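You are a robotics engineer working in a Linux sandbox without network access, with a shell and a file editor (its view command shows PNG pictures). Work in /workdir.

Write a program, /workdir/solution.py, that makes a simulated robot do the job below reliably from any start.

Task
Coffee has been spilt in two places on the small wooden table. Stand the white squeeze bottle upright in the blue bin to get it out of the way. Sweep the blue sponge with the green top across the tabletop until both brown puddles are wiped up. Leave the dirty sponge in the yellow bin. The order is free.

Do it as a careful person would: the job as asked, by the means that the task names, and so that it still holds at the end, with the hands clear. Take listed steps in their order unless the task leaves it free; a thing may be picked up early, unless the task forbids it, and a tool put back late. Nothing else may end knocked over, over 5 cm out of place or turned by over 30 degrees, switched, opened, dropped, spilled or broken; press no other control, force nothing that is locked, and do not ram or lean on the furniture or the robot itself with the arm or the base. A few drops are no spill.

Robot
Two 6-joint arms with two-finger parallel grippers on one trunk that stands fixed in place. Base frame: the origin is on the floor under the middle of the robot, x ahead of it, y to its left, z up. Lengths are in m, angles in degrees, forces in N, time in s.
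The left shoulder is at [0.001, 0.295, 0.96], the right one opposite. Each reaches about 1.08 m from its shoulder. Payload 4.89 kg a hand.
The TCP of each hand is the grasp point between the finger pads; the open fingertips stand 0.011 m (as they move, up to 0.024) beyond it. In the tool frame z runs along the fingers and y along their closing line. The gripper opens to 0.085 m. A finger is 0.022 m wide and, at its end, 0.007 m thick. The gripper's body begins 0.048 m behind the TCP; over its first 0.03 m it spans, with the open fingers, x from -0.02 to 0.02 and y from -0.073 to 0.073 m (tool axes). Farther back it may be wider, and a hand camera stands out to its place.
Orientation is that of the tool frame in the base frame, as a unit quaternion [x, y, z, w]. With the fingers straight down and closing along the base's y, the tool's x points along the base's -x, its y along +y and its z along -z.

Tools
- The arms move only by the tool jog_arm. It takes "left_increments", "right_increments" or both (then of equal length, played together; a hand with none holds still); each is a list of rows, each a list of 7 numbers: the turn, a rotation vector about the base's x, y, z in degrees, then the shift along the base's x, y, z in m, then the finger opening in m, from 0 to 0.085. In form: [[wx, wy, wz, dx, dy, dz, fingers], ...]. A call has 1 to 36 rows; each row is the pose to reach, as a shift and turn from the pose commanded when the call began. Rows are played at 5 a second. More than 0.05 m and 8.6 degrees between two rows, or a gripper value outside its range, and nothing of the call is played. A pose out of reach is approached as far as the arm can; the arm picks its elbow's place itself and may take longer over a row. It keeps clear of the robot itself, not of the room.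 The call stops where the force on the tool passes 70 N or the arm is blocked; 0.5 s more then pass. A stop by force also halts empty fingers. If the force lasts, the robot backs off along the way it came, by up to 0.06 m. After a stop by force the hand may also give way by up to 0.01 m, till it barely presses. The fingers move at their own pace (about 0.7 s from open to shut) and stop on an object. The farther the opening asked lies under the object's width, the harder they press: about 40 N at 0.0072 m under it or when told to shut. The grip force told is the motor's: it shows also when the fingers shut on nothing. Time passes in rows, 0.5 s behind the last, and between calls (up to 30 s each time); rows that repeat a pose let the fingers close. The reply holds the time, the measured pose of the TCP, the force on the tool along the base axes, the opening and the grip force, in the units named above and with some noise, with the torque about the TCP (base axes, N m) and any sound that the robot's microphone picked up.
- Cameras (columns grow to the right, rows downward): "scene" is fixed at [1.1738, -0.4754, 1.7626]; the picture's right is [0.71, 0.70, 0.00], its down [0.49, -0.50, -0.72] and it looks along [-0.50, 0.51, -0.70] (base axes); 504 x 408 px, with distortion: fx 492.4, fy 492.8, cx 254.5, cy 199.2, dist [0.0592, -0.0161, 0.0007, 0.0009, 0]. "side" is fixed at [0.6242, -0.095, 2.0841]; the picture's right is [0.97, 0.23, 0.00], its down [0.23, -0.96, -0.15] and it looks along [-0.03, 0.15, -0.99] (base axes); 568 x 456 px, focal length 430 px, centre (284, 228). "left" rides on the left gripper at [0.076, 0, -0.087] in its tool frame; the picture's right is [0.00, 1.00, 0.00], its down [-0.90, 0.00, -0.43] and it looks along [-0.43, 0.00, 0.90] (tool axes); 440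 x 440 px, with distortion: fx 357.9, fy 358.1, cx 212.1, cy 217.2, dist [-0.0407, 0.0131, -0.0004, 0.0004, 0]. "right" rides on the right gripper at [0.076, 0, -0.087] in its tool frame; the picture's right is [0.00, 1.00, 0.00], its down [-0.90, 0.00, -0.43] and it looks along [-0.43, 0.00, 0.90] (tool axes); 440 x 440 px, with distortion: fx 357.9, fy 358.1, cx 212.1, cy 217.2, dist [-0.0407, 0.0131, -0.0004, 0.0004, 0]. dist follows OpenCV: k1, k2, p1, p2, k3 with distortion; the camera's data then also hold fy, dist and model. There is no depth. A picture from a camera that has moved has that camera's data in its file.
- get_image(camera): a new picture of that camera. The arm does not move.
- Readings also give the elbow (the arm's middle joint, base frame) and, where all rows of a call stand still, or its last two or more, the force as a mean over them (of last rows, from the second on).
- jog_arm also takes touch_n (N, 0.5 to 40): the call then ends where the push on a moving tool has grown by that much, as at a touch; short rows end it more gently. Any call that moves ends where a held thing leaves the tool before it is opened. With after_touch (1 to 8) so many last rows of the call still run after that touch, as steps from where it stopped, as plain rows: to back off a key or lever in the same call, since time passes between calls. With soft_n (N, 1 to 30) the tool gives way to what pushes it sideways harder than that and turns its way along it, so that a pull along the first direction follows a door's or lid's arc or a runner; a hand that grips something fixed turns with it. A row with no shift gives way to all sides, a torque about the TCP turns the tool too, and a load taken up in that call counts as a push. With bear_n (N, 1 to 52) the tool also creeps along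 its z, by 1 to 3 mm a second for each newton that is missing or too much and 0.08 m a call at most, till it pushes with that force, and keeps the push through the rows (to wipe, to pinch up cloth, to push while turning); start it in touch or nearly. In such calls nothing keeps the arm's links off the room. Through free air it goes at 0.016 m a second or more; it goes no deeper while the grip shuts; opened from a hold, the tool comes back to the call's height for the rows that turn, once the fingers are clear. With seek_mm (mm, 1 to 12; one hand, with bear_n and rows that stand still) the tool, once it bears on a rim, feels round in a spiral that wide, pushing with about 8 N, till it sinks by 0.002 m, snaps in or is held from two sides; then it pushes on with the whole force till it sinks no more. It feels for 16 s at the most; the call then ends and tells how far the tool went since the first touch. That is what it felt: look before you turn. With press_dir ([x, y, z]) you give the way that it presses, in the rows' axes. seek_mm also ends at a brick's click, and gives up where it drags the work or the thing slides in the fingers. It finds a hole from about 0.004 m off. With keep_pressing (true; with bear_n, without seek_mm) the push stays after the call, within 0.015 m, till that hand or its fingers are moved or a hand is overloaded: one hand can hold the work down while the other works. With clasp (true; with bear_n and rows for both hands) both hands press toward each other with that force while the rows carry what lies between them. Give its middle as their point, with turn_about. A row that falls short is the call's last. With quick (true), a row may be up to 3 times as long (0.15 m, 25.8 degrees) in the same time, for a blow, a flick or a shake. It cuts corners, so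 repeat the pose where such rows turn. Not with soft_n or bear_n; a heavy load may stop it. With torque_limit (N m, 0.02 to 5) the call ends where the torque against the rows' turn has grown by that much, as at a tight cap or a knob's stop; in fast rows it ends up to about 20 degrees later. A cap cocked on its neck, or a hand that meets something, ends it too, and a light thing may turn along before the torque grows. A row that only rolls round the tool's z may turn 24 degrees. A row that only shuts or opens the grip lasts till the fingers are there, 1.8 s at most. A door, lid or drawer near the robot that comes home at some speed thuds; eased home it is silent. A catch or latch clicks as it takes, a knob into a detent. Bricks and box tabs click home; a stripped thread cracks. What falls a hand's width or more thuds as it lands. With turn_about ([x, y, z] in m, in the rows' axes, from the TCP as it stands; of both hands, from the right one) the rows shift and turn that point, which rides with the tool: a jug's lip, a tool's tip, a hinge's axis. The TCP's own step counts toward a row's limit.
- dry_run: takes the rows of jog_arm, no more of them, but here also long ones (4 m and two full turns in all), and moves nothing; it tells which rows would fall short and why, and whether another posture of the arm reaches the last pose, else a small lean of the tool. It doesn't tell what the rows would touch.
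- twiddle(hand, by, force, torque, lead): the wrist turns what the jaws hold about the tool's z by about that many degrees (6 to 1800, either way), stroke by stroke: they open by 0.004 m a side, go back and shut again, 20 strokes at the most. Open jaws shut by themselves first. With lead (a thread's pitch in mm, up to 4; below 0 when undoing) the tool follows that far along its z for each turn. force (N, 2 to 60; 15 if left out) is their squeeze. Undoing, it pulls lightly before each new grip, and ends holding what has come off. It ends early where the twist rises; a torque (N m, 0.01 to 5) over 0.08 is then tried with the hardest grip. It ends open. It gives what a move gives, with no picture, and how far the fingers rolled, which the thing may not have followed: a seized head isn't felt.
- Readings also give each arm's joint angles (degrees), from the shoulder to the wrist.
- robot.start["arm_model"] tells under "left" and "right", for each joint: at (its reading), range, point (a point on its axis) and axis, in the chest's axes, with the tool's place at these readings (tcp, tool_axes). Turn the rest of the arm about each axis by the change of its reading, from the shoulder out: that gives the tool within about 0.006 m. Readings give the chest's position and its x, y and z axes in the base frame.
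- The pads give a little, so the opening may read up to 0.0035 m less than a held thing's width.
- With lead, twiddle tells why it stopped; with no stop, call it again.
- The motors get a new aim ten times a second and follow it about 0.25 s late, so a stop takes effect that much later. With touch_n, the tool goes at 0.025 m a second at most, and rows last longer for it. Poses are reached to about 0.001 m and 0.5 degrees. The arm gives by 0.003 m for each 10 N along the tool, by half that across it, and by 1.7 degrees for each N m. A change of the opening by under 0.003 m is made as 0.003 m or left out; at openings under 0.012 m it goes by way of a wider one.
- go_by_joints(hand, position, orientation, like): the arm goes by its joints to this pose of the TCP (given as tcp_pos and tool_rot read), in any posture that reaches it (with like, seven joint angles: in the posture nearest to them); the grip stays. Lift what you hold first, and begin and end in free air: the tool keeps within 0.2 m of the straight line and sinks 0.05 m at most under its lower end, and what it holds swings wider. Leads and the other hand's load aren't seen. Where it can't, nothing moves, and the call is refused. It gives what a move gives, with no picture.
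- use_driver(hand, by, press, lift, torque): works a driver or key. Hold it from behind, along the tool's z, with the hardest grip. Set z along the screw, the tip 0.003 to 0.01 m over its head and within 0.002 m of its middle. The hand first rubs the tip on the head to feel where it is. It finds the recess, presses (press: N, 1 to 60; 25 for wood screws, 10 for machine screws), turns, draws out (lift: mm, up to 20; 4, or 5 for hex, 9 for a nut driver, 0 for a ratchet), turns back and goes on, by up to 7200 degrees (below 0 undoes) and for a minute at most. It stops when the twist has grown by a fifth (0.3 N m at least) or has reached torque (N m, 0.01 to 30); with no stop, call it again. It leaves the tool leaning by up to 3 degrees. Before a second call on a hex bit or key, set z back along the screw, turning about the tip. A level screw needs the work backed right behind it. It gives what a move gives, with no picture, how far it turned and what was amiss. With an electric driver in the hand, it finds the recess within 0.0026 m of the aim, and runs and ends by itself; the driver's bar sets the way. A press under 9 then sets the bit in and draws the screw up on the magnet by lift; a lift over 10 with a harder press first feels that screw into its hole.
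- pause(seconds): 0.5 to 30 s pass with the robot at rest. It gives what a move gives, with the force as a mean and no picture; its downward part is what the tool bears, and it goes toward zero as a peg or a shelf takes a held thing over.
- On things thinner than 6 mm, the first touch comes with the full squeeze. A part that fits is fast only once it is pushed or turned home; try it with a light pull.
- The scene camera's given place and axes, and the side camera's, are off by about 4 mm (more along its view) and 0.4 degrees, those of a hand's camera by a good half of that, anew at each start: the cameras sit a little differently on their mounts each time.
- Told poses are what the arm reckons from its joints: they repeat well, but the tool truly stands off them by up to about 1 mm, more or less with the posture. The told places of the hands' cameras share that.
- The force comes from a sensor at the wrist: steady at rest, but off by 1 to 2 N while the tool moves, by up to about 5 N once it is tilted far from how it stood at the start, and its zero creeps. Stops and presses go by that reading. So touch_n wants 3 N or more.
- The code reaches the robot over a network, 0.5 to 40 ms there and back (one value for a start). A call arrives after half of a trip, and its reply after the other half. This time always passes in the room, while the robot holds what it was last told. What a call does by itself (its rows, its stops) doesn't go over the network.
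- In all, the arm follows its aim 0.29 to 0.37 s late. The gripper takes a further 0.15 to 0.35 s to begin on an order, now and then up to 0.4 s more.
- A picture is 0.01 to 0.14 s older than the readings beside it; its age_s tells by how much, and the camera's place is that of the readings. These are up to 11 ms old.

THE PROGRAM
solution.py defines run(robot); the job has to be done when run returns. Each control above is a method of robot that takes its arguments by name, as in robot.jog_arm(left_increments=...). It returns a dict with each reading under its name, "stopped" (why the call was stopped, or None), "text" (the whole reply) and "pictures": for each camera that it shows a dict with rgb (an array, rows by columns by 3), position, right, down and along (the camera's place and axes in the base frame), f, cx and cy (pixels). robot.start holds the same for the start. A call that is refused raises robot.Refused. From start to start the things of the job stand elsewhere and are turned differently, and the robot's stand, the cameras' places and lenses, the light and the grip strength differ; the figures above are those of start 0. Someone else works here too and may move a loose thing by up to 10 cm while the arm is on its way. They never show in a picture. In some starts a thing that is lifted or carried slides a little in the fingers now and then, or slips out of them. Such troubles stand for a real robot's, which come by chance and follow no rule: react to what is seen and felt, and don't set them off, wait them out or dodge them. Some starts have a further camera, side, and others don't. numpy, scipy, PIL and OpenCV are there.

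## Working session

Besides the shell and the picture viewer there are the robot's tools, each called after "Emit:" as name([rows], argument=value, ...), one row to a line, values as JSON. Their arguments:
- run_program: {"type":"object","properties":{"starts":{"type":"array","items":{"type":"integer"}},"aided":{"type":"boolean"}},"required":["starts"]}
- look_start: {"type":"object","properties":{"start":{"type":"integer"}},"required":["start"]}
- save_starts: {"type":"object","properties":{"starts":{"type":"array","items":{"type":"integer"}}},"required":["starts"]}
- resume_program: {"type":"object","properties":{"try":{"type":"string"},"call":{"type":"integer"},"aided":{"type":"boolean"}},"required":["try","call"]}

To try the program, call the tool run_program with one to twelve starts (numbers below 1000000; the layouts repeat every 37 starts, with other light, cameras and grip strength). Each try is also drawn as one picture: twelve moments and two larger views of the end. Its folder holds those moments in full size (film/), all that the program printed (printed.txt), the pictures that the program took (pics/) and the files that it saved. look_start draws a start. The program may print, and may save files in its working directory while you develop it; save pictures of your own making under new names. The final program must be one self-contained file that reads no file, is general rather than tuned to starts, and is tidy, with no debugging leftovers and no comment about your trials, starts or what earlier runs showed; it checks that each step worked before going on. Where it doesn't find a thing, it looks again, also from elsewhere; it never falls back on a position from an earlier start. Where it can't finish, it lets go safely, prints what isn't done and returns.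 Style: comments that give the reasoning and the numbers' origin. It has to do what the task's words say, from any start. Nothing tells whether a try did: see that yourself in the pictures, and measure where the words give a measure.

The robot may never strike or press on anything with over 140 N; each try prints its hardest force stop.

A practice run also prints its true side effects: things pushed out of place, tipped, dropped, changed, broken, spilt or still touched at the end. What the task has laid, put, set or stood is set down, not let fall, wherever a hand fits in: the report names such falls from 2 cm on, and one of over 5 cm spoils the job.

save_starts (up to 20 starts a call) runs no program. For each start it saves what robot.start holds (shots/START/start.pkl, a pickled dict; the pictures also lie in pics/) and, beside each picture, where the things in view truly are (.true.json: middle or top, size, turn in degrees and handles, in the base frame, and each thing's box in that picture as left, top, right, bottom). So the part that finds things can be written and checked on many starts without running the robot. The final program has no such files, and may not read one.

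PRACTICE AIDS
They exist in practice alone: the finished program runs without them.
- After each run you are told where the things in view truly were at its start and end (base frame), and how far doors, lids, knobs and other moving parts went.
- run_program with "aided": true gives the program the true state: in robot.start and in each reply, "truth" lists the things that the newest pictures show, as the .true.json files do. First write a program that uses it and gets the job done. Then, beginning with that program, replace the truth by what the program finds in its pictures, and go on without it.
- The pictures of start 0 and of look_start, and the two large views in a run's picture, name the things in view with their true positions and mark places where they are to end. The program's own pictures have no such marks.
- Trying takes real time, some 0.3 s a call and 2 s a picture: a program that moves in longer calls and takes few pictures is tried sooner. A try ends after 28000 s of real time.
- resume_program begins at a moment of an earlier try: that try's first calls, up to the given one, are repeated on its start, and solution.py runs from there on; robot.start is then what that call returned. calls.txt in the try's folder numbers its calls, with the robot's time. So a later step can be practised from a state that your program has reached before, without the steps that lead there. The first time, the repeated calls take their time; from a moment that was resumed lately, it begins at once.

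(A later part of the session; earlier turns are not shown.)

View /workdir/dev/m0.png

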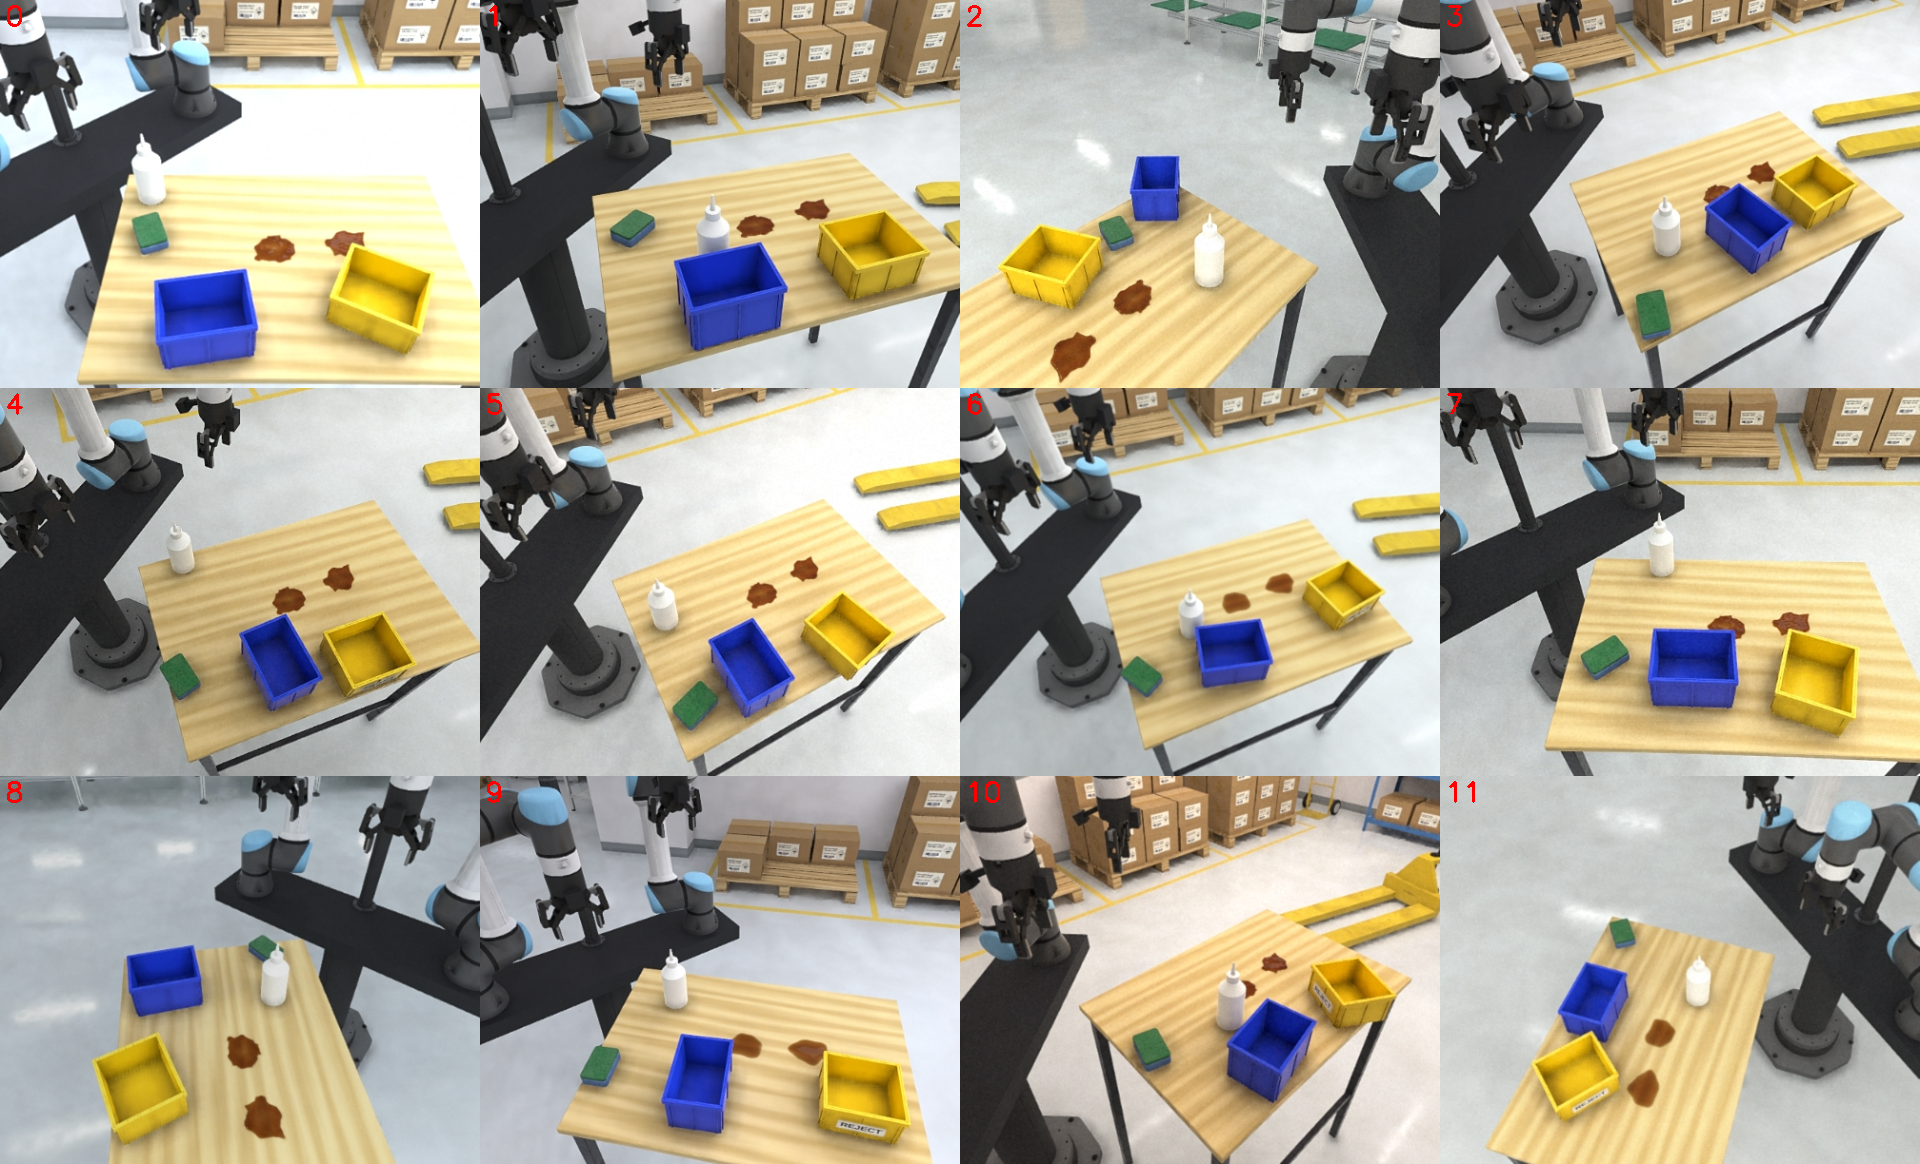

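View /workdir/dev/m1.png

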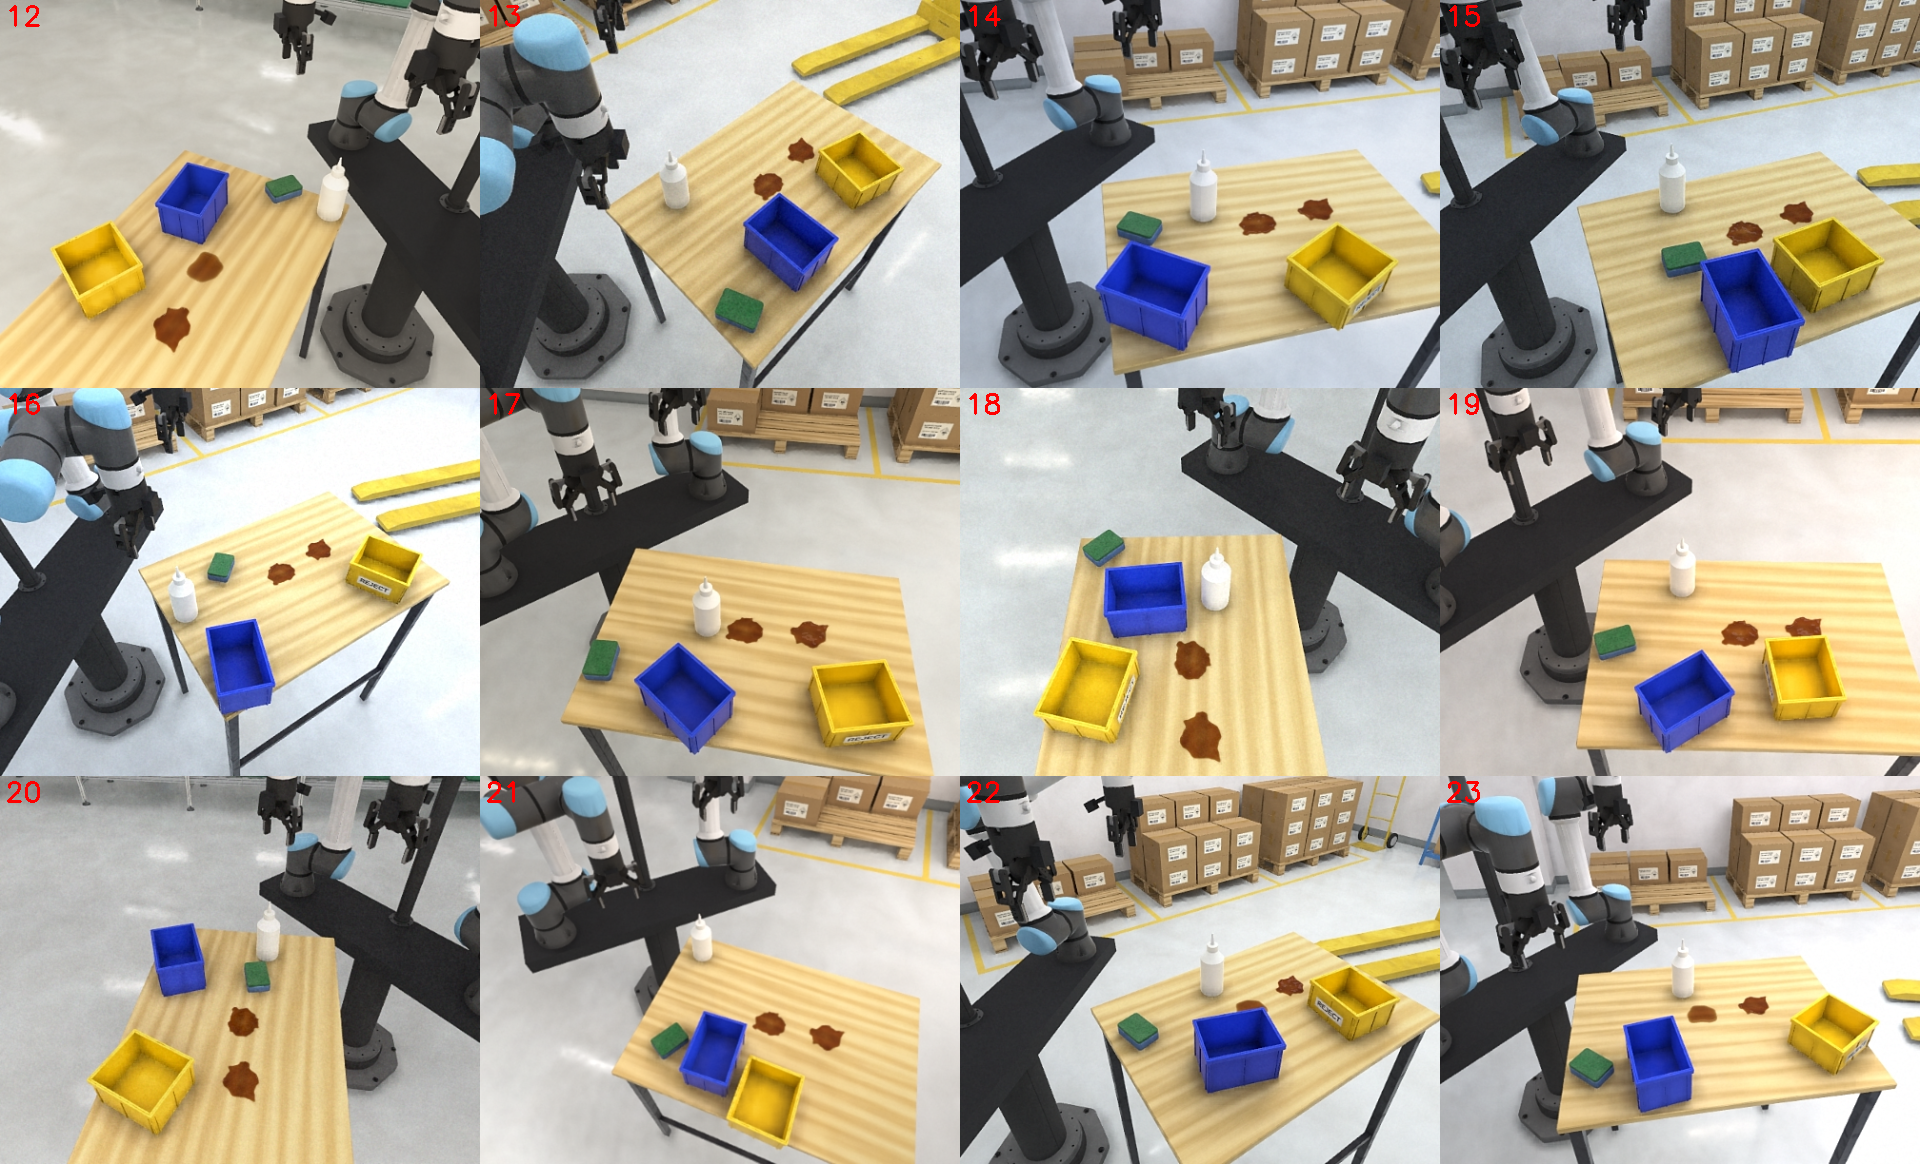

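View /workdir/dev/m2.png

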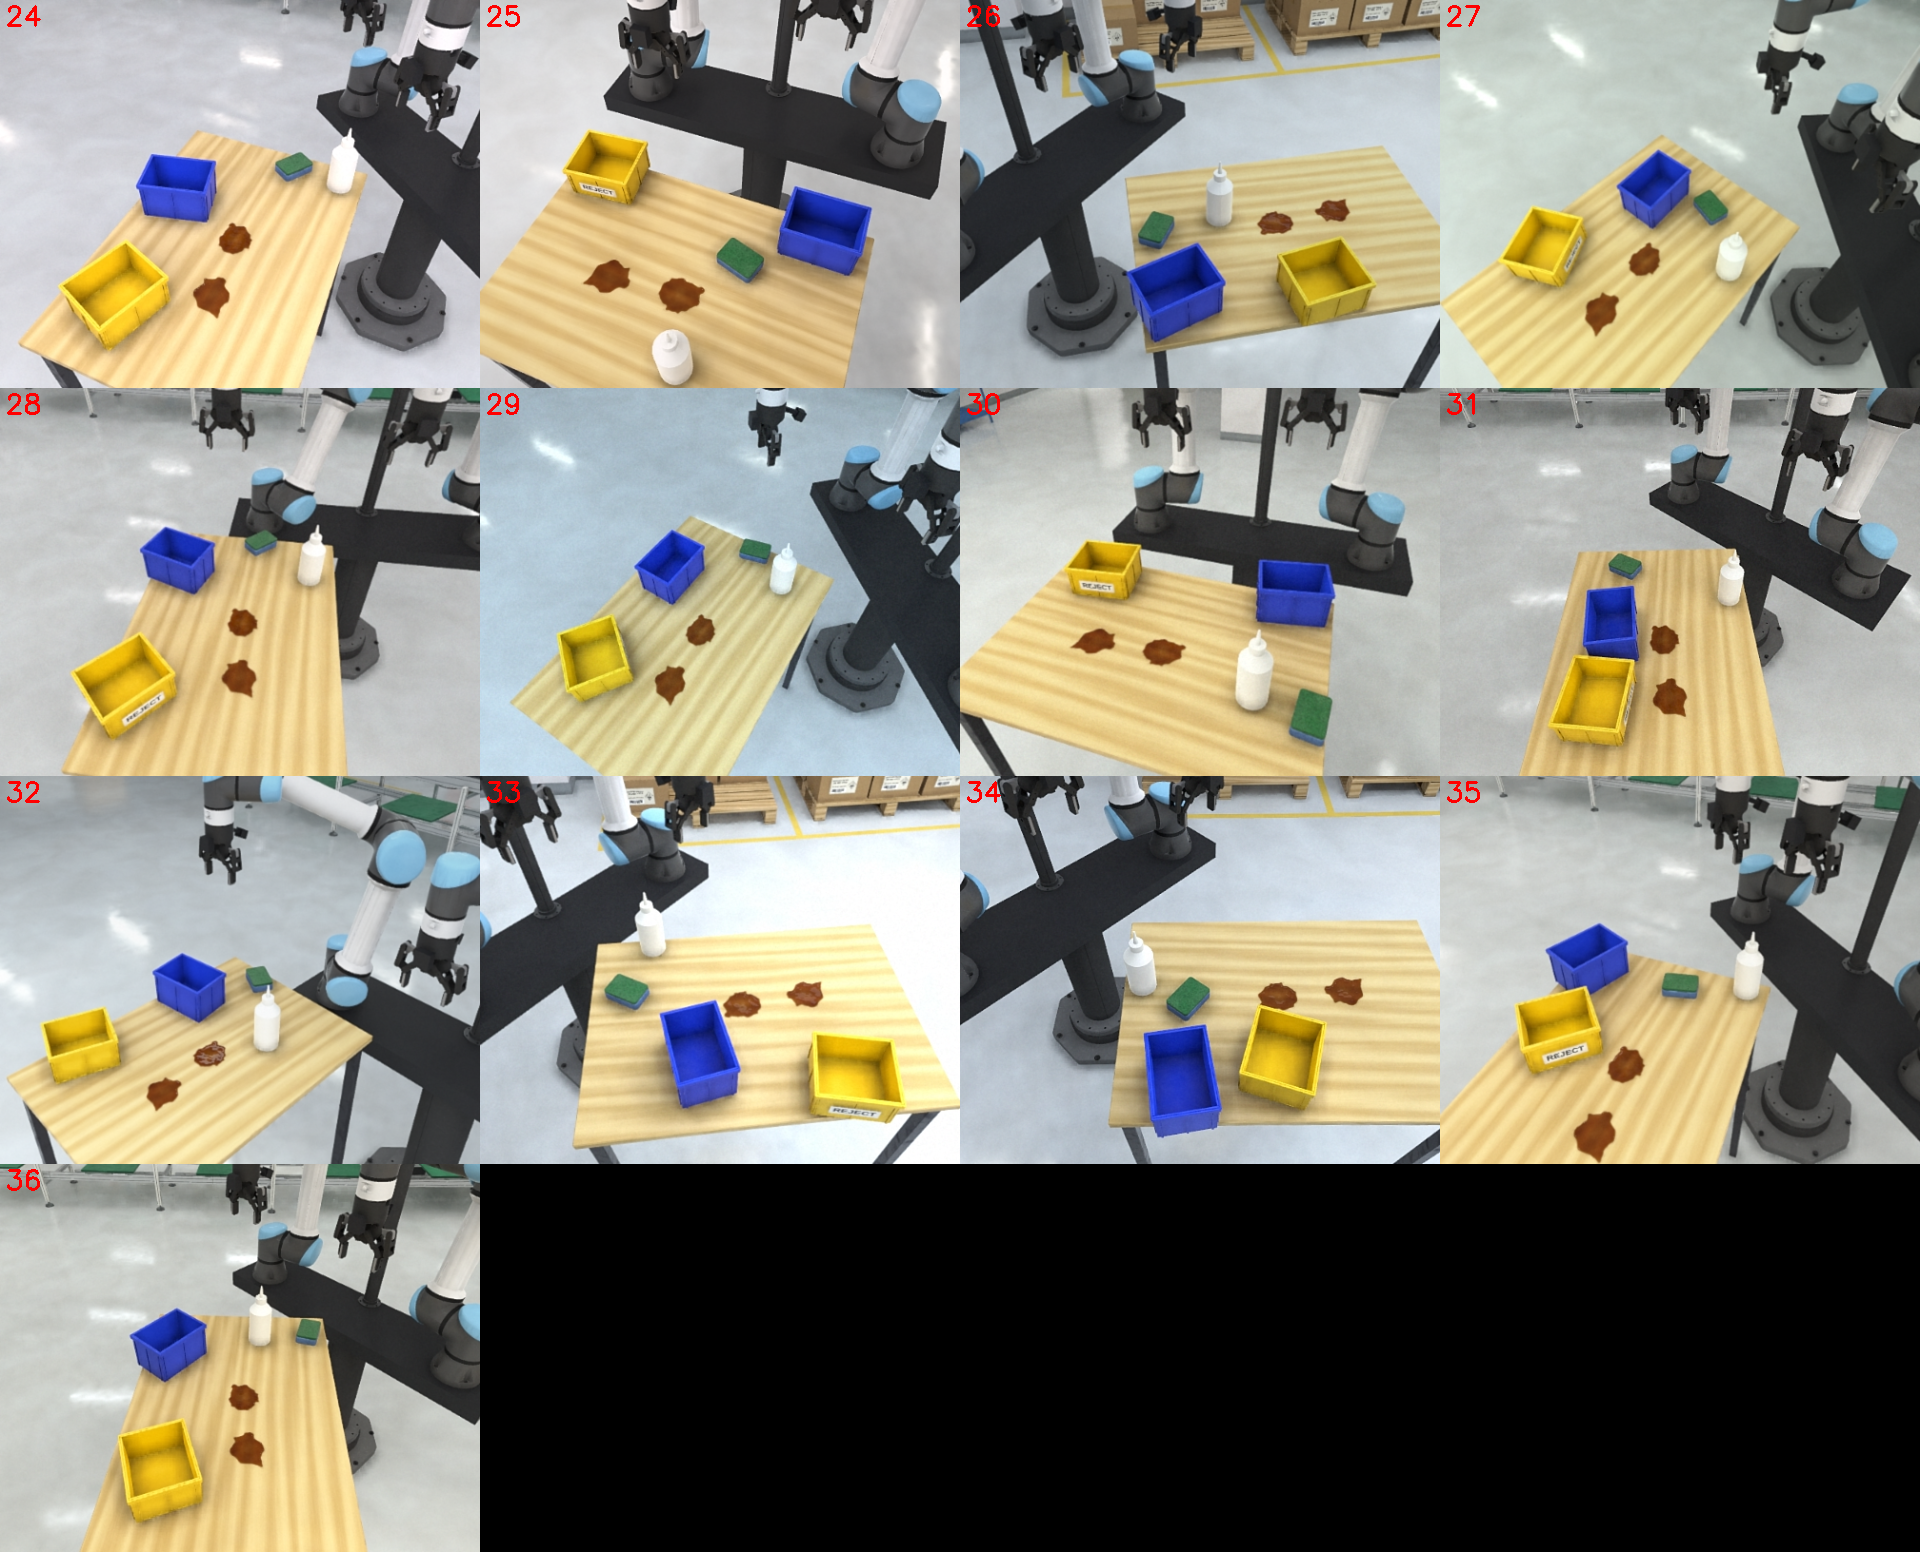

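View /workdir/dev/m3.png

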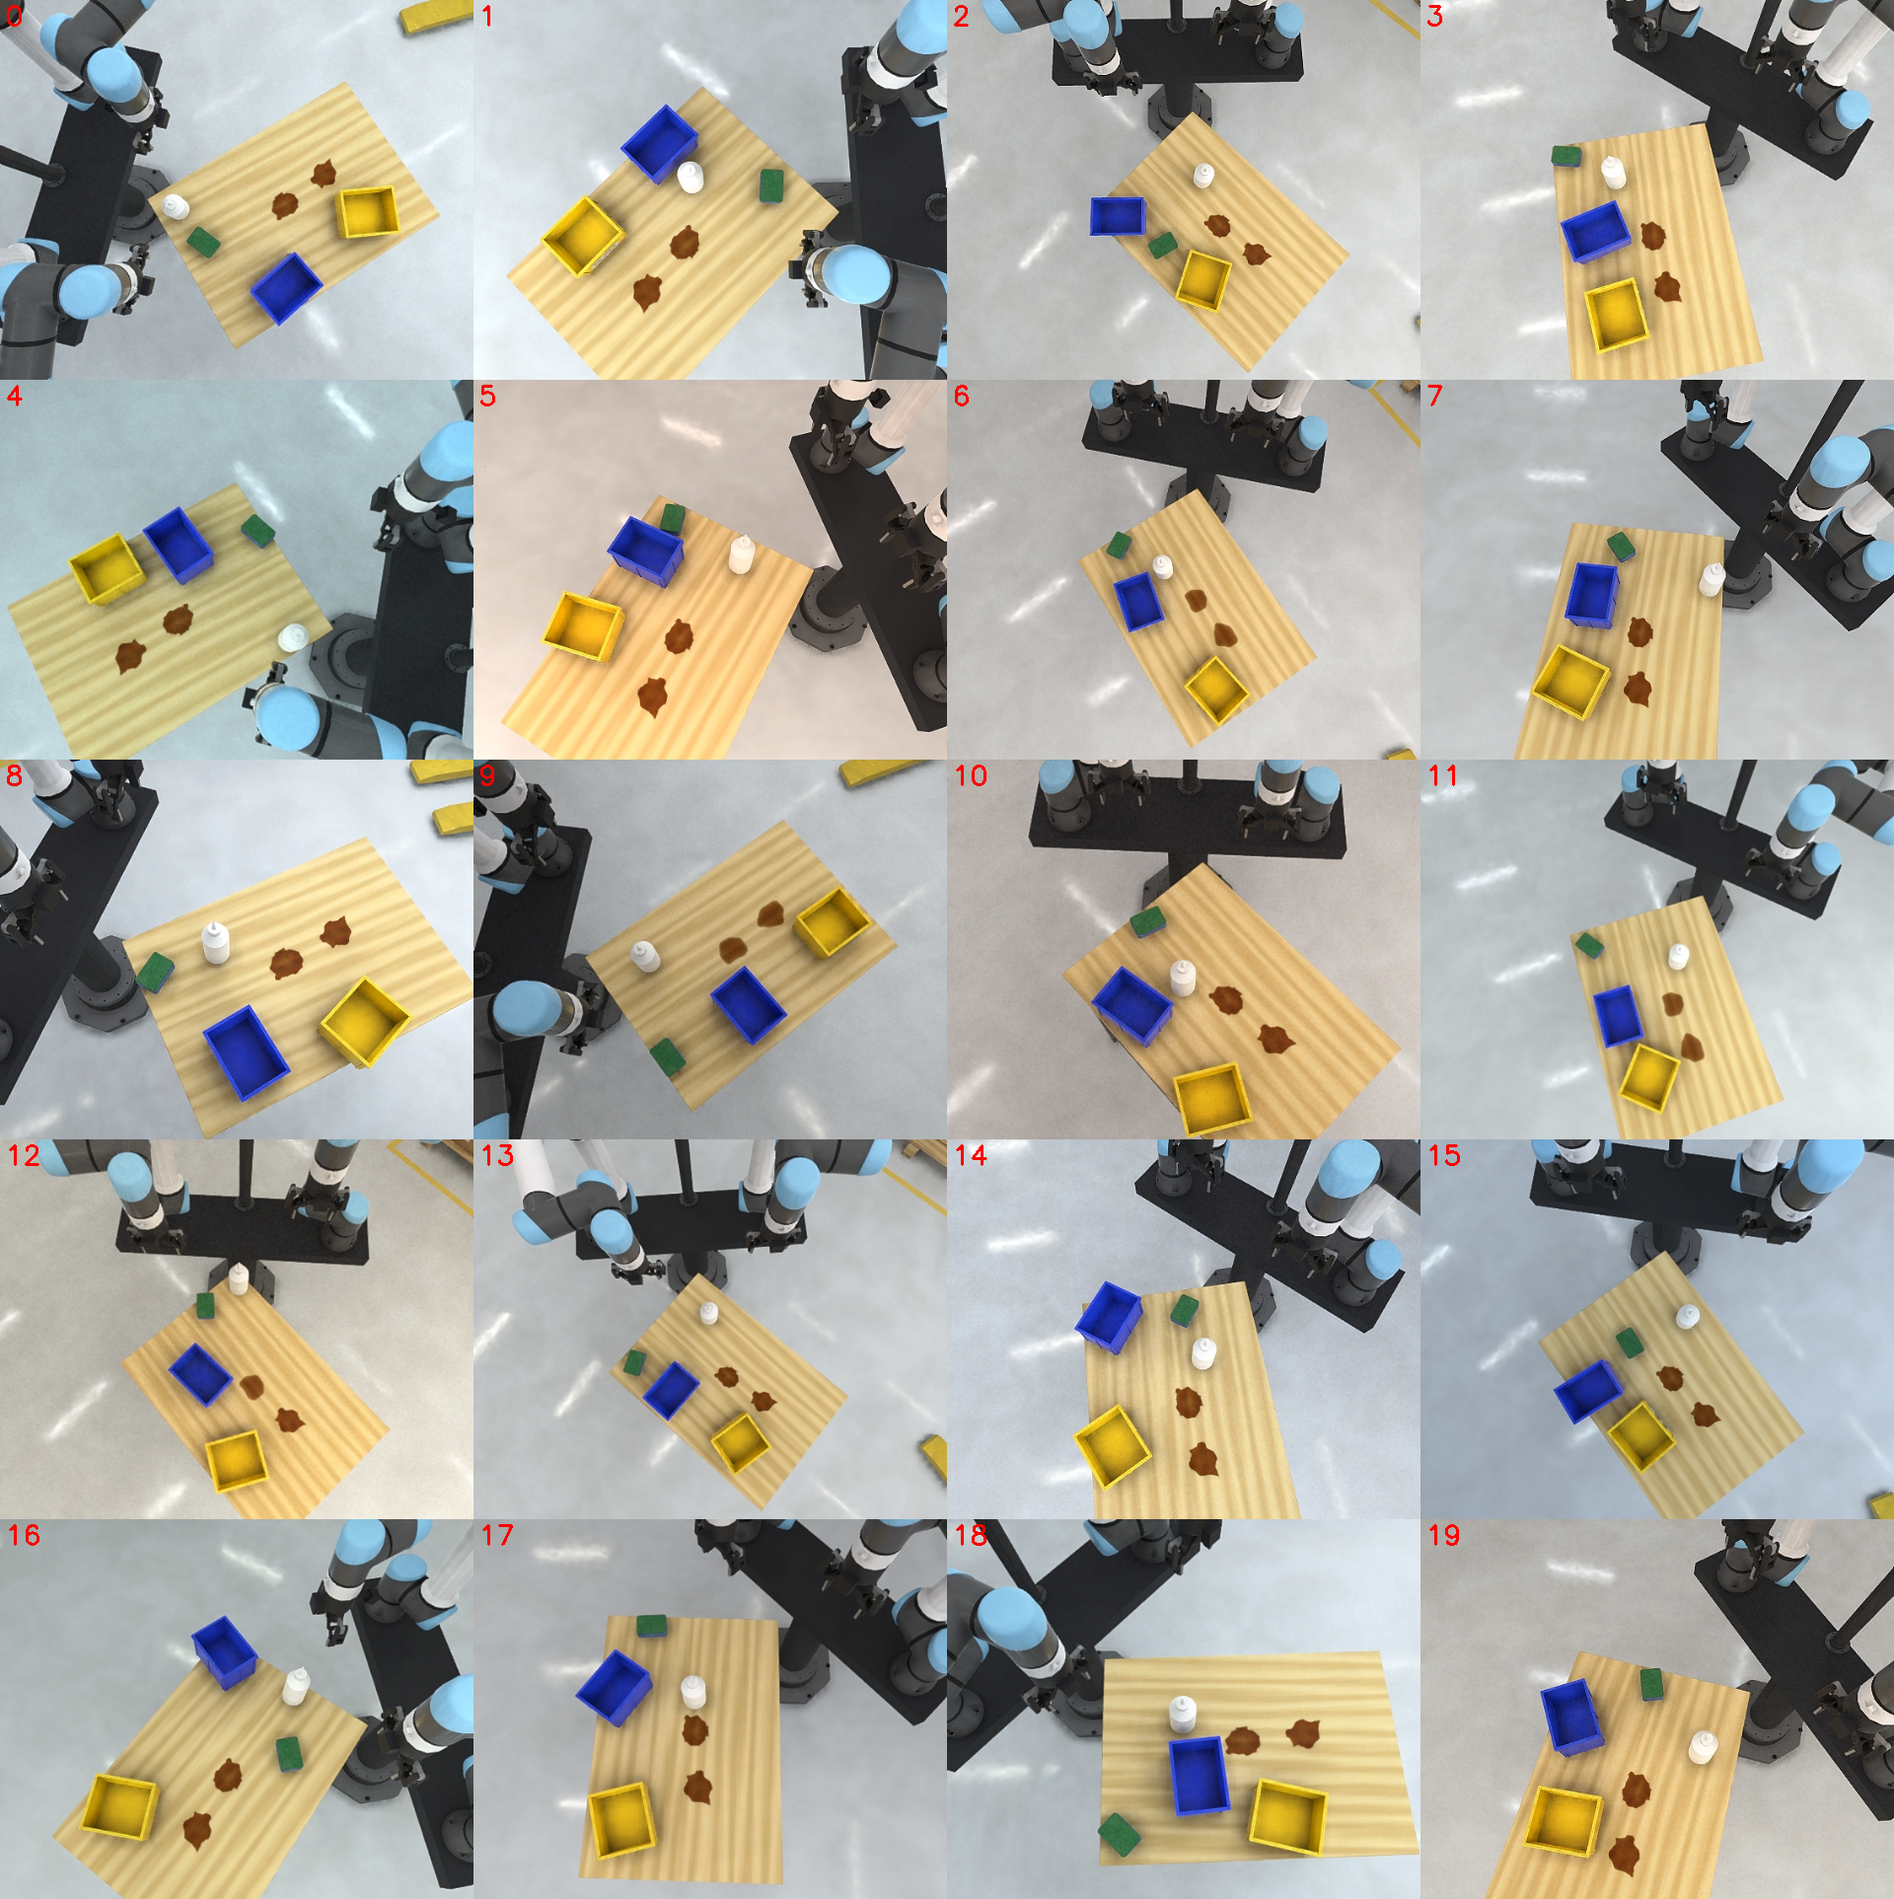

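```bash
cd /workdir; cat > dev/core0.py <<'E'
import numpy as np, cv2, pickle
from scipy.spatial.transform import Rotation as Rot
UP=np.array([0,0,1.])
def unit(v): return v/np.linalg.norm(v,axis=-1,keepdims=True)
def tool_axes(heading,lean):
    """heading: azimuth (deg) of tool x when upright; lean: fingers tip towards heading (camera goes up)"""
    h,l=np.radians(heading),np.radians(lean)
    f=np.array([np.cos(h),np.sin(h),0.])
    z=f*np.sin(l)-UP*np.cos(l); x=f*np.cos(l)+UP*np.sin(l)
    return np.stack([x,np.cross(z,x),z],1)
class Kin:
    def __init__(s,start,hand):
        m=start['arm_model'][hand]; P=np.array(m['point']); A=np.array(m['axis'])
        s.side=1. if hand=='left' else -1.
        s.base=P[0]+np.array(start['chest position'])
        n=A[1]
        fl=lambda v: np.linalg.norm(v-n*(v@n))
        s.upper=fl(P[3]-P[1]); s.fore=fl(P[4]-P[3]); s.off=abs((P[6]-P[0])@n); s.wrist=fl(P[6]-P[4]) 
        s.wrist=abs((P[6]-P[4])@A[5]); s.tool=abs((np.array(m['tcp'])-P[5])@A[6])
        s.range=np.array(m['range'])[[0,1,3,4,5,6]]
    def ik(s,p,R):
        z=R[...,2]; W=p-s.tool*z-s.base
        r=np.hypot(W[...,0],W[...,1])
        az=np.arctan2(W[...,1],W[...,0])+s.side*np.arcsin(np.clip(s.off/r,-1,1))
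        u=np.stack([np.cos(az),np.sin(az),0*az],-1); n=np.cross(UP,u)
        a=unit(np.cross(z,n))
        W1=W-s.wrist*a
        h=(W1*u).sum(-1); v=W1[...,2]; d=np.hypot(h,v)
        c=(d*d-s.upper**2-s.fore**2)/(2*s.upper*s.fore)
        q3=np.arccos(np.clip(c,-1,1))
        q2=np.arctan2(h,v)-np.arctan2(s.fore*np.sin(q3),s.upper+s.fore*np.cos(q3))
        q4=q2+q3+np.arctan2(a[...,2],(a*u).sum(-1))
        q5=np.pi/2+s.side*np.arcsin((z*n).sum(-1))
        x=R[...,0]
        q6=-s.side*np.arctan2((np.cross(-a,x)*z).sum(-1),(-a*x).sum(-1))
        return np.degrees(np.stack([-s.side*az,q2,q3,q4,q5,q6],-1)),s.upper+s.fore-d
class Dev:
    def __init__(s,robot):
        s.r=robot; s.last=robot.start; s.grip={'left':.085,'right':.085}
        s.kin={h:Kin(robot.start,h) for h in('left','right')}; s.log=[]
    def pose(s,h): return np.array(s.last[h+'_tcp_pos']),Rot.from_quat(s.last[h+'_tool_rot']).as_matrix()
    def jog(s,h,rows,**k):
        s.last=s.r.jog_arm(**{h+'_increments':[[float(x) for x in r] for r in rows]},**k); L=s.last
        p,R=s.pose(h)
        print('t',L['t'],h,'pos',L[h+'_tcp_pos'],'F',L[h+'_ft_force'],'T',L[h+'_wrist_torque'],'w',L[h+'_gripper_width'],'gf',L[h+'_grip_force'],'stop',L['stopped'],'pics',list(L.get('pictures',{})),'q',L[h+'_joint angles'],'ik',s.kin[h].ik(p,R)[0].round(1))
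        s.log.append({k:v for k,v in L.items()})
        return L
    def goto(s,h,p,R=None,grip=None,step=.04,turn=7.,hold=0,**k):
        if grip is not None: s.grip[h]=grip
        while True:
            p0,R0=s.pose(h); R=R0 if R is None else R
            w=Rot.from_matrix(R@R0.T).as_rotvec(degrees=True); d=np.array(p)-p0
            n=int(max(1,np.ceil(np.linalg.norm(d)/step),np.ceil(np.linalg.norm(w)/turn)))
            rows=[[*(w*i/n),*(d*i/n),s.grip[h]] for i in range(1,n+1)]; rows+=[rows[-1]]*hold
            L=s.jog(h,rows[:36],**k)
            if len(rows)<=36 or L['stopped']: return L
    def pic(s,cam,name=None):
        L=s.r.get_image(camera=cam); s.log.append(L)
        return L['pictures'][cam]
    def save(s): pickle.dump(s.log,open('log.pkl','wb'))
E
cat > dev/e1.py <<'E'
def run(robot):
    d=Dev(robot)
    print(robot.start['truth'])
    for h in ('left','right'): print(vars(d.kin[h]))
    # look at the left gripper with the right camera
    L=d.goto('left',[0.62,0.15,1.25],tool_axes(180,0))
    print(L['text'])
    d.goto('right',[0.62,-0.15,1.30],tool_axes(270,-55))
    d.pic('right')
    d.goto('left',[0.62,0.15,1.25],tool_axes(90,0))
    d.pic('right')
    d.goto('left',[0.62,0.15,1.25],tool_axes(90,0),grip=0.055,hold=4)
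    d.pic('right')
    d.goto('left',[0.62,0.15,1.25],tool_axes(90,0),grip=0.03,hold=4)
    d.pic('right')
    d.goto('right',[0.5,-0.3,1.30],tool_axes(270,0))
    d.goto('left',[0.62,0.3,1.25],tool_axes(180,0),grip=0.085)
    # bottle from the side
    d.goto('right',[0.41,-0.25,1.15],tool_axes(270,-55))
    d.goto('right',[0.41,-0.2,1.06],tool_axes(270,-55))
    d.pic('right')
    d.goto('right',[0.41,-0.25,1.2],tool_axes(270,-55))
    d.save()
E
cat dev/core0.py dev/e1.py > solution.py
python3 - <<'E'
import sys; sys.path.insert(0,'dev')
from core0 import *
for i in (0,1,28):
  s=pickle.load(open(f'shots/{i}/start.pkl','rb'))
  for h in('left','right'):
    k=Kin(s,h); print(vars(k)); print(k.ik(np.array(s[h+'_tcp_pos']),Rot.from_quat(s[h+'_tool_rot']).as_matrix()), s[h+'_joint angles'])
s=pickle.load(open(f'shots/0/start.pkl','rb'))
k=Kin(s,'right')
for p in ([0.62,-0.15,1.30],[0.41,-0.2,1.06]): print(k.ik(np.array(p),tool_axes(270,-55)))
E
```

```text
{'side': 1.0, 'base': array([0.06  , 0.4199, 0.96  ]), 'upper': np.float64(0.4249968970235782), 'fore': np.float64(0.39198462892777075), 'off': np.float64(0.13394375000000003), 'wrist': np.float64(0.09998821000000001), 'tool': np.float64(0.24204046999999998), 'range': array([[-170.,  170.],
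       [ -95.,  112.],
       [   2.,  164.],
       [ -66.,  273.],
       [-170.,  170.],
       [-175.,  175.]])}
(array([25.29066833, -9.21891767, 80.35561786, 71.1367002 , 90.        ,
       25.29066833]), np.float64(0.19240684494649885)) [25.3, -9.2, 0.0, 80.3, 71.1, 90.0, 25.3]
{'side': -1.0, 'base': array([ 0.06  , -0.4201,  0.96  ]), 'upper': np.float64(0.42496926898667653), 'fore': np.float64(0.3919999339251382), 'off': np.float64(0.13418149999999998), 'wrist': np.float64(0.09999139999999998), 'tool': np.float64(0.24204326000000004), 'range': array([[-170.,  170.],
       [ -95.,  112.],
       [   2.,  164.],
       [ -66.,  273.],
       [-170.,  170.],
       [-175.,  175.]])}
(array([ 11.03367142, -10.15798048,  82.33344792,  72.08492521,
        89.86559562,  11.03356522]), np.float64(0.20157417927469823)) [11.1, -10.2, 0.0, 82.4, 72.2, 89.9, 11.1]
{'side': 1.0, 'base': array([0.06  , 0.4201, 0.96  ]), 'upper': np.float64(0.4250123584473748), 'fore': np.float64(0.3919220712940253), 'off': np.float64(0.13408953000000004), 'wrist': np.float64(0.10004358000000001), 'tool': np.float64(0.24199502), 'range': array([[-170.,  170.],
       [ -95.,  112.],
       [   2.,  164.],
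       [ -66.,  273.],
       [-170.,  170.],
       [-175.,  175.]])}
(array([16.43169388, -5.97145992, 84.10539081, 78.13393089, 90.        ,
       16.43169388]), np.float64(0.20993204407221944)) [16.4, -6.0, 0.0, 84.1, 78.1, 90.0, 16.4]
{'side': -1.0, 'base': array([ 0.06  , -0.4199,  0.96  ]), 'upper': np.float64(0.4249661573714919), 'fore': np.float64(0.39198564963578003), 'off': np.float64(0.13400971999999994), 'wrist': np.float64(0.10001789999999999), 'tool': np.float64(0.24209369), 'range': array([[-170.,  170.],
       [ -95.,  112.],
       [   2.,  164.],
       [ -66.,  273.],
       [-170.,  170.],
       [-175.,  175.]])}
(array([24.00269702, -7.21401956, 68.31926499, 61.20992783, 90.04661347,
       24.00265443]), np.float64(0.14068987977272918)) [24.0, -7.2, 0.0, 68.3, 61.2, 90.0, 24.0]
{'side': 1.0, 'base': array([0.06  , 0.4199, 0.9599]), 'upper': np.float64(0.42497340125836497), 'fore': np.float64(0.3920362477129132), 'off': np.float64(0.13389984), 'wrist': np.float64(0.10005198), 'tool': np.float64(0.24203184000000005), 'range': array([[-170.,  170.],
       [ -95.,  112.],
       [   2.,  164.],
       [ -66.,  273.],
       [-170.,  170.],
       [-175.,  175.]])}
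(array([41.64819954, 10.79527893, 61.62168445, 72.50259073, 90.07615235,
       41.64814264]), np.float64(0.11510752593165352)) [41.6, 10.8, 0.0, 61.7, 72.5, 90.0, 41.6]
{'side': -1.0, 'base': array([ 0.06  , -0.4201,  0.9599]), 'upper': np.float64(0.42500813069921983), 'fore': np.float64(0.3919526748563902), 'off': np.float64(0.13393047), 'wrist': np.float64(0.09995666999999996), 'tool': np.float64(0.24202726), 'range': array([[-170.,  170.],
       [ -95.,  112.],
       [   2.,  164.],
       [ -66.,  273.],
       [-170.,  170.],
       [-175.,  175.]])}
(array([-44.38378493, -26.17367861,  93.97952454,  67.88599829,
        90.08189517, -44.38384221]), np.float64(0.2591641687708104)) [-44.4, -26.2, 0.0, 94.0, 67.9, 90.0, -44.4]
(array([  -6.43936095,    8.77791137,   70.2436126 ,   69.9218011 ,
         35.51296426, -101.13197229]), np.float64(0.1484757661317918))
(array([ -18.92786383,  -19.20100953,  127.09847895,   83.04111187,
         39.2077831 , -120.87362743]), np.float64(0.451872574709239))
```

Emit:
run_program(starts=[0], aided=true)

```text
start 0: the program ran to its end; ended at 23 s after 15 calls; force stops 0; side effects: bench sponge was laid on the spill, not wiped over it; picture: runs/003_start0/film.png
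truly, at the start (base frame, m): squeeze bottle middle [0.41, -0.023, 1.0], turned 88.0 degrees; parts bin middle [0.793, -0.181, 0.955], turned 54.0 degrees; sponge middle [0.517, -0.108, 0.916]; reject cell bin middle [0.997, 0.101, 0.945], turned -161.0 degrees
truly, at the end (base frame, m): squeeze bottle middle [0.41, -0.023, 1.0], turned 88.0 degrees; parts bin middle [0.793, -0.181, 0.955], turned 54.0 degrees; sponge middle [0.517, -0.108, 0.916]; reject cell bin middle [0.997, 0.101, 0.945], turned -161.0 degrees
t_torque: [-0.11, 0.01, 0.0]
left_gripper_width: 0.0851
left_grip_force: 0.1
left_joint angles: [13.2, 18.9, 0.0, 51.6, 70.4, 90.0, 13.3]
left_elbow: [0.193, 0.3822, 1.3622]
right_tcp_pos: [0.4244, -0.2117, 1.2562]
right_tool_rot: [0.0, 1.0, 0.001, 0.0]
right_ft_force: [-0.3, 0.0, 0.5]
right_wrist_torque: [0.0, -0.04, -0.01]
right_gripper_width: 0.0851
right_grip_force: 0.1
right_joint angles: [11.1, -10.2, 0.0, 82.4, 72.2, 89.9, 11.1]
right_elbow: [-0.0149, -0.4281, 1.378]
left joints allow a turn about the tool's z of: [180.0, -160.0]
chest position: [-0.0001, -0.0001, 0.96]
chest axes: [[1.0, 0.0, 0.0001], [0.0, 1.0, 0.0], [-0.0001, 0.0, 1.0]]
t 5.7 right pos [0.6207, -0.1495, 1.2998] F [2.6, 0.5, 0.7] T [-0.04, 0.19, 0.26] w 0.0851 gf 0.1 stop None pics [] q [-6.4, 8.8, 0.0, 70.4, 70.5, 35.6, -100.6] ik [  -6.4    8.8   70.3   70.3   35.6 -100.6]
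t 9.0 left pos [0.6199, 0.1498, 1.2499] F [-0.3, 0.7, 0.2] T [-0.12, -0.05, 0.0] w 0.0851 gf 0.1 stop None pics [] q [13.3, 18.9, 0.0, 51.8, 70.6, 90.0, -76.7] ik [ 13.3  18.9  51.8  70.6  89.9 -76.7]
t 10.6 left pos [0.6199, 0.1498, 1.2499] F [0.2, 0.5, 0.1] T [-0.08, 0.02, 0.0] w 0.0551 gf 0.1 stop None pics [] q [13.3, 18.9, 0.0, 51.8, 70.6, 90.0, -76.7] ik [ 13.3  18.9  51.8  70.6  89.9 -76.7]
t 12.3 left pos [0.6199, 0.1498, 1.2499] F [0.5, 0.5, 0.1] T [-0.1, 0.06, 0.0] w 0.0304 gf 0.0 stop None pics [] q [13.3, 18.9, 0.0, 51.8, 70.6, 90.0, -76.7] ik [ 13.3  18.9  51.8  70.6  89.9 -76.7]
t 14.5 right pos [0.5005, -0.3005, 1.3006] F [0.3, 0.6, 0.2] T [-0.07, 0.02, -0.01] w 0.0851 gf 0.0 stop None pics [] q [-2.1, -2.8, 0.0, 68.9, 65.7, 89.7, -92.1] ik [ -2.   -2.8  68.9  65.7  89.8 -92. ]
t 17.8 left pos [0.6201, 0.2996, 1.2497] F [-0.1, -0.1, 0.5] T [0.01, -0.03, 0.0] w 0.0851 gf 0.0 stop None pics [] q [-1.3, 11.1, 0.0, 61.8, 73.0, 90.1, -1.2] ik [-1.4 11.1 61.9 73.1 90.1 -1.1]
t 20.0 right pos [0.4096, -0.2498, 1.1492] F [3.4, 0.9, 1.3] T [-0.14, 0.27, 0.38] w 0.0851 gf 0.1 stop None pics [] q [-27.0, -20.8, 0.0, 112.9, 59.0, 43.2, -132.1] ik [ -27.   -20.8  113.    59.    43.2 -132.1]
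t 21.2 right pos [0.4094, -0.2005, 1.0598] F [3.2, 0.2, 0.8] T [-0.02, 0.22, 0.34] w 0.0851 gf 0.1 stop None pics [] q [-19.0, -19.3, 0.0, 127.1, 83.0, 39.2, -120.9] ik [ -19.   -19.3  127.1   82.9   39.3 -120.9]
t 22.7 right pos [0.4105, -0.2494, 1.1998] F [2.6, 0.7, -0.1] T [0.05, 0.2, 0.27] w 0.0851 gf 0.1 stop None pics [] q [-26.9, -20.9, 0.0, 105.6, 52.5, 43.1, -131.0] ik [ -27.   -21.   105.7   52.5   43.  -130.9]
```

```bash
cd /workdir; ls runs/003_start0 runs/003_start0/pics runs/003_start0/film; head -c 1500 runs/003_start0/printed.txt; cat runs/003_start0/calls.txt; python3 - <<'E'
import cv2,glob,numpy as np
fs=sorted(glob.glob('runs/003_start0/pics/*right.png'))
print(fs)
ims=[cv2.resize(cv2.imread(f),None,fx=1.45,fy=1.45,interpolation=cv2.INTER_CUBIC) for f in fs]
while len(ims)%3: ims.append(ims[0]*0)
cv2.imwrite('dev/v.png',np.vstack([np.hstack(ims[k:k+3]) for k in range(0,len(ims),3)]))
E
```

```text
runs/003_start0:
calls.txt
film
film.png
log.pkl
pics
printed.txt
solution.py

runs/003_start0/film:
00_0s.png
01_0s.png
02_6s.png
03_6s.png
04_6s.png
05_12s.png
06_12s.png
07_18s.png
08_18s.png
09_18s.png
10_23s.png
11_23s.png

runs/003_start0/pics:
000_left.json
000_left.png
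000_right.json
000_right.png
000_scene.json
000_scene.png
000_side.json
000_side.png
004_right.json
004_right.png
006_right.json
006_right.png
008_right.json
008_right.png
011_right.json
011_right.png
017_right.json
017_right.png
[{'name': 'squeeze bottle', 'centre': [0.41, -0.023, 1.0], 'size': [0.068, 0.068, 0.2], 'yaw': 88.0, 'tilt': 0, 'foot_top_z': [0.9, 1.1]}, {'name': 'parts bin', 'centre': [0.793, -0.181, 0.955], 'size': [0.17, 0.12, 0.11], 'yaw': 54.0, 'tilt': 0, 'foot_top_z': [0.9, 1.01]}, {'name': 'sponge', 'centre': [0.517, -0.108, 0.916], 'corners': [[0.546, -0.153, 0.917], [0.57, -0.098, 0.903], [0.488, -0.063, 0.903], [0.464, -0.118, 0.903]], 'top_z': 0.932}, {'name': 'reject cell bin', 'centre': [0.997, 0.101, 0.945], 'size': [0.16, 0.14, 0.09], 'yaw': -161.0, 'tilt': 0, 'foot_top_z': [0.9, 0.99]}]
{'side': 1.0, 'base': array([0.06  , 0.4199, 0.96  ]), 'upper': np.float64(0.4249968970235782), 'fore': np.float64(0.39198462892777075), 'off': np.float64(0.13394375000000003), 'wrist': np.float64(0.09998821000000001), 'tool': np.float64(0.24204046999999998), 'range': array([[-170.,  170.],
       [ -95.,  112.],
       [   2.,  164.],
       [ -66.,  273.],
       [-170.,  170.],
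       [-175.,  175.]])}
{'side': -1.0, 'base': array([ 0.06  , -0.4201,  0.96  ]), 'upper': np.float64(0.42496926898667653), 'fore': np.float64(0.3919999339251382), 'off': np.float64(0.13418149999999998), 'wrist': np.float64(0.09999139999999998), 'tool': np.float64(0.24204326000000004), 'range': array([[-170.,  170.],
       [ -95.,  112.],
       [   2.,  164.],
       [ -66.,  273.],
       [-170.,  170.],
       [-175.,  175.]])}
t 2.1 left pos [0.6202, 0.1505, 1.251] F [0.2, 0.7, 0.4] T [-0.11, 0.01, 0.0] w 0.1 2.1 s jog_arm
2 5.7 s jog_arm
3 5.7 s get_image
4 9.0 s jog_arm
5 9.0 s get_image
6 10.6 s jog_arm
7 10.6 s get_image
8 12.3 s jog_arm
9 12.3 s get_image
10 14.5 s jog_arm
11 17.8 s jog_arm
12 20.0 s jog_arm
13 21.2 s jog_arm
14 21.2 s get_image
15 22.7 s jog_arm
['runs/003_start0/pics/000_right.png', 'runs/003_start0/pics/004_right.png', 'runs/003_start0/pics/006_right.png', 'runs/003_start0/pics/008_right.png', 'runs/003_start0/pics/011_right.png', 'runs/003_start0/pics/017_right.png']
```

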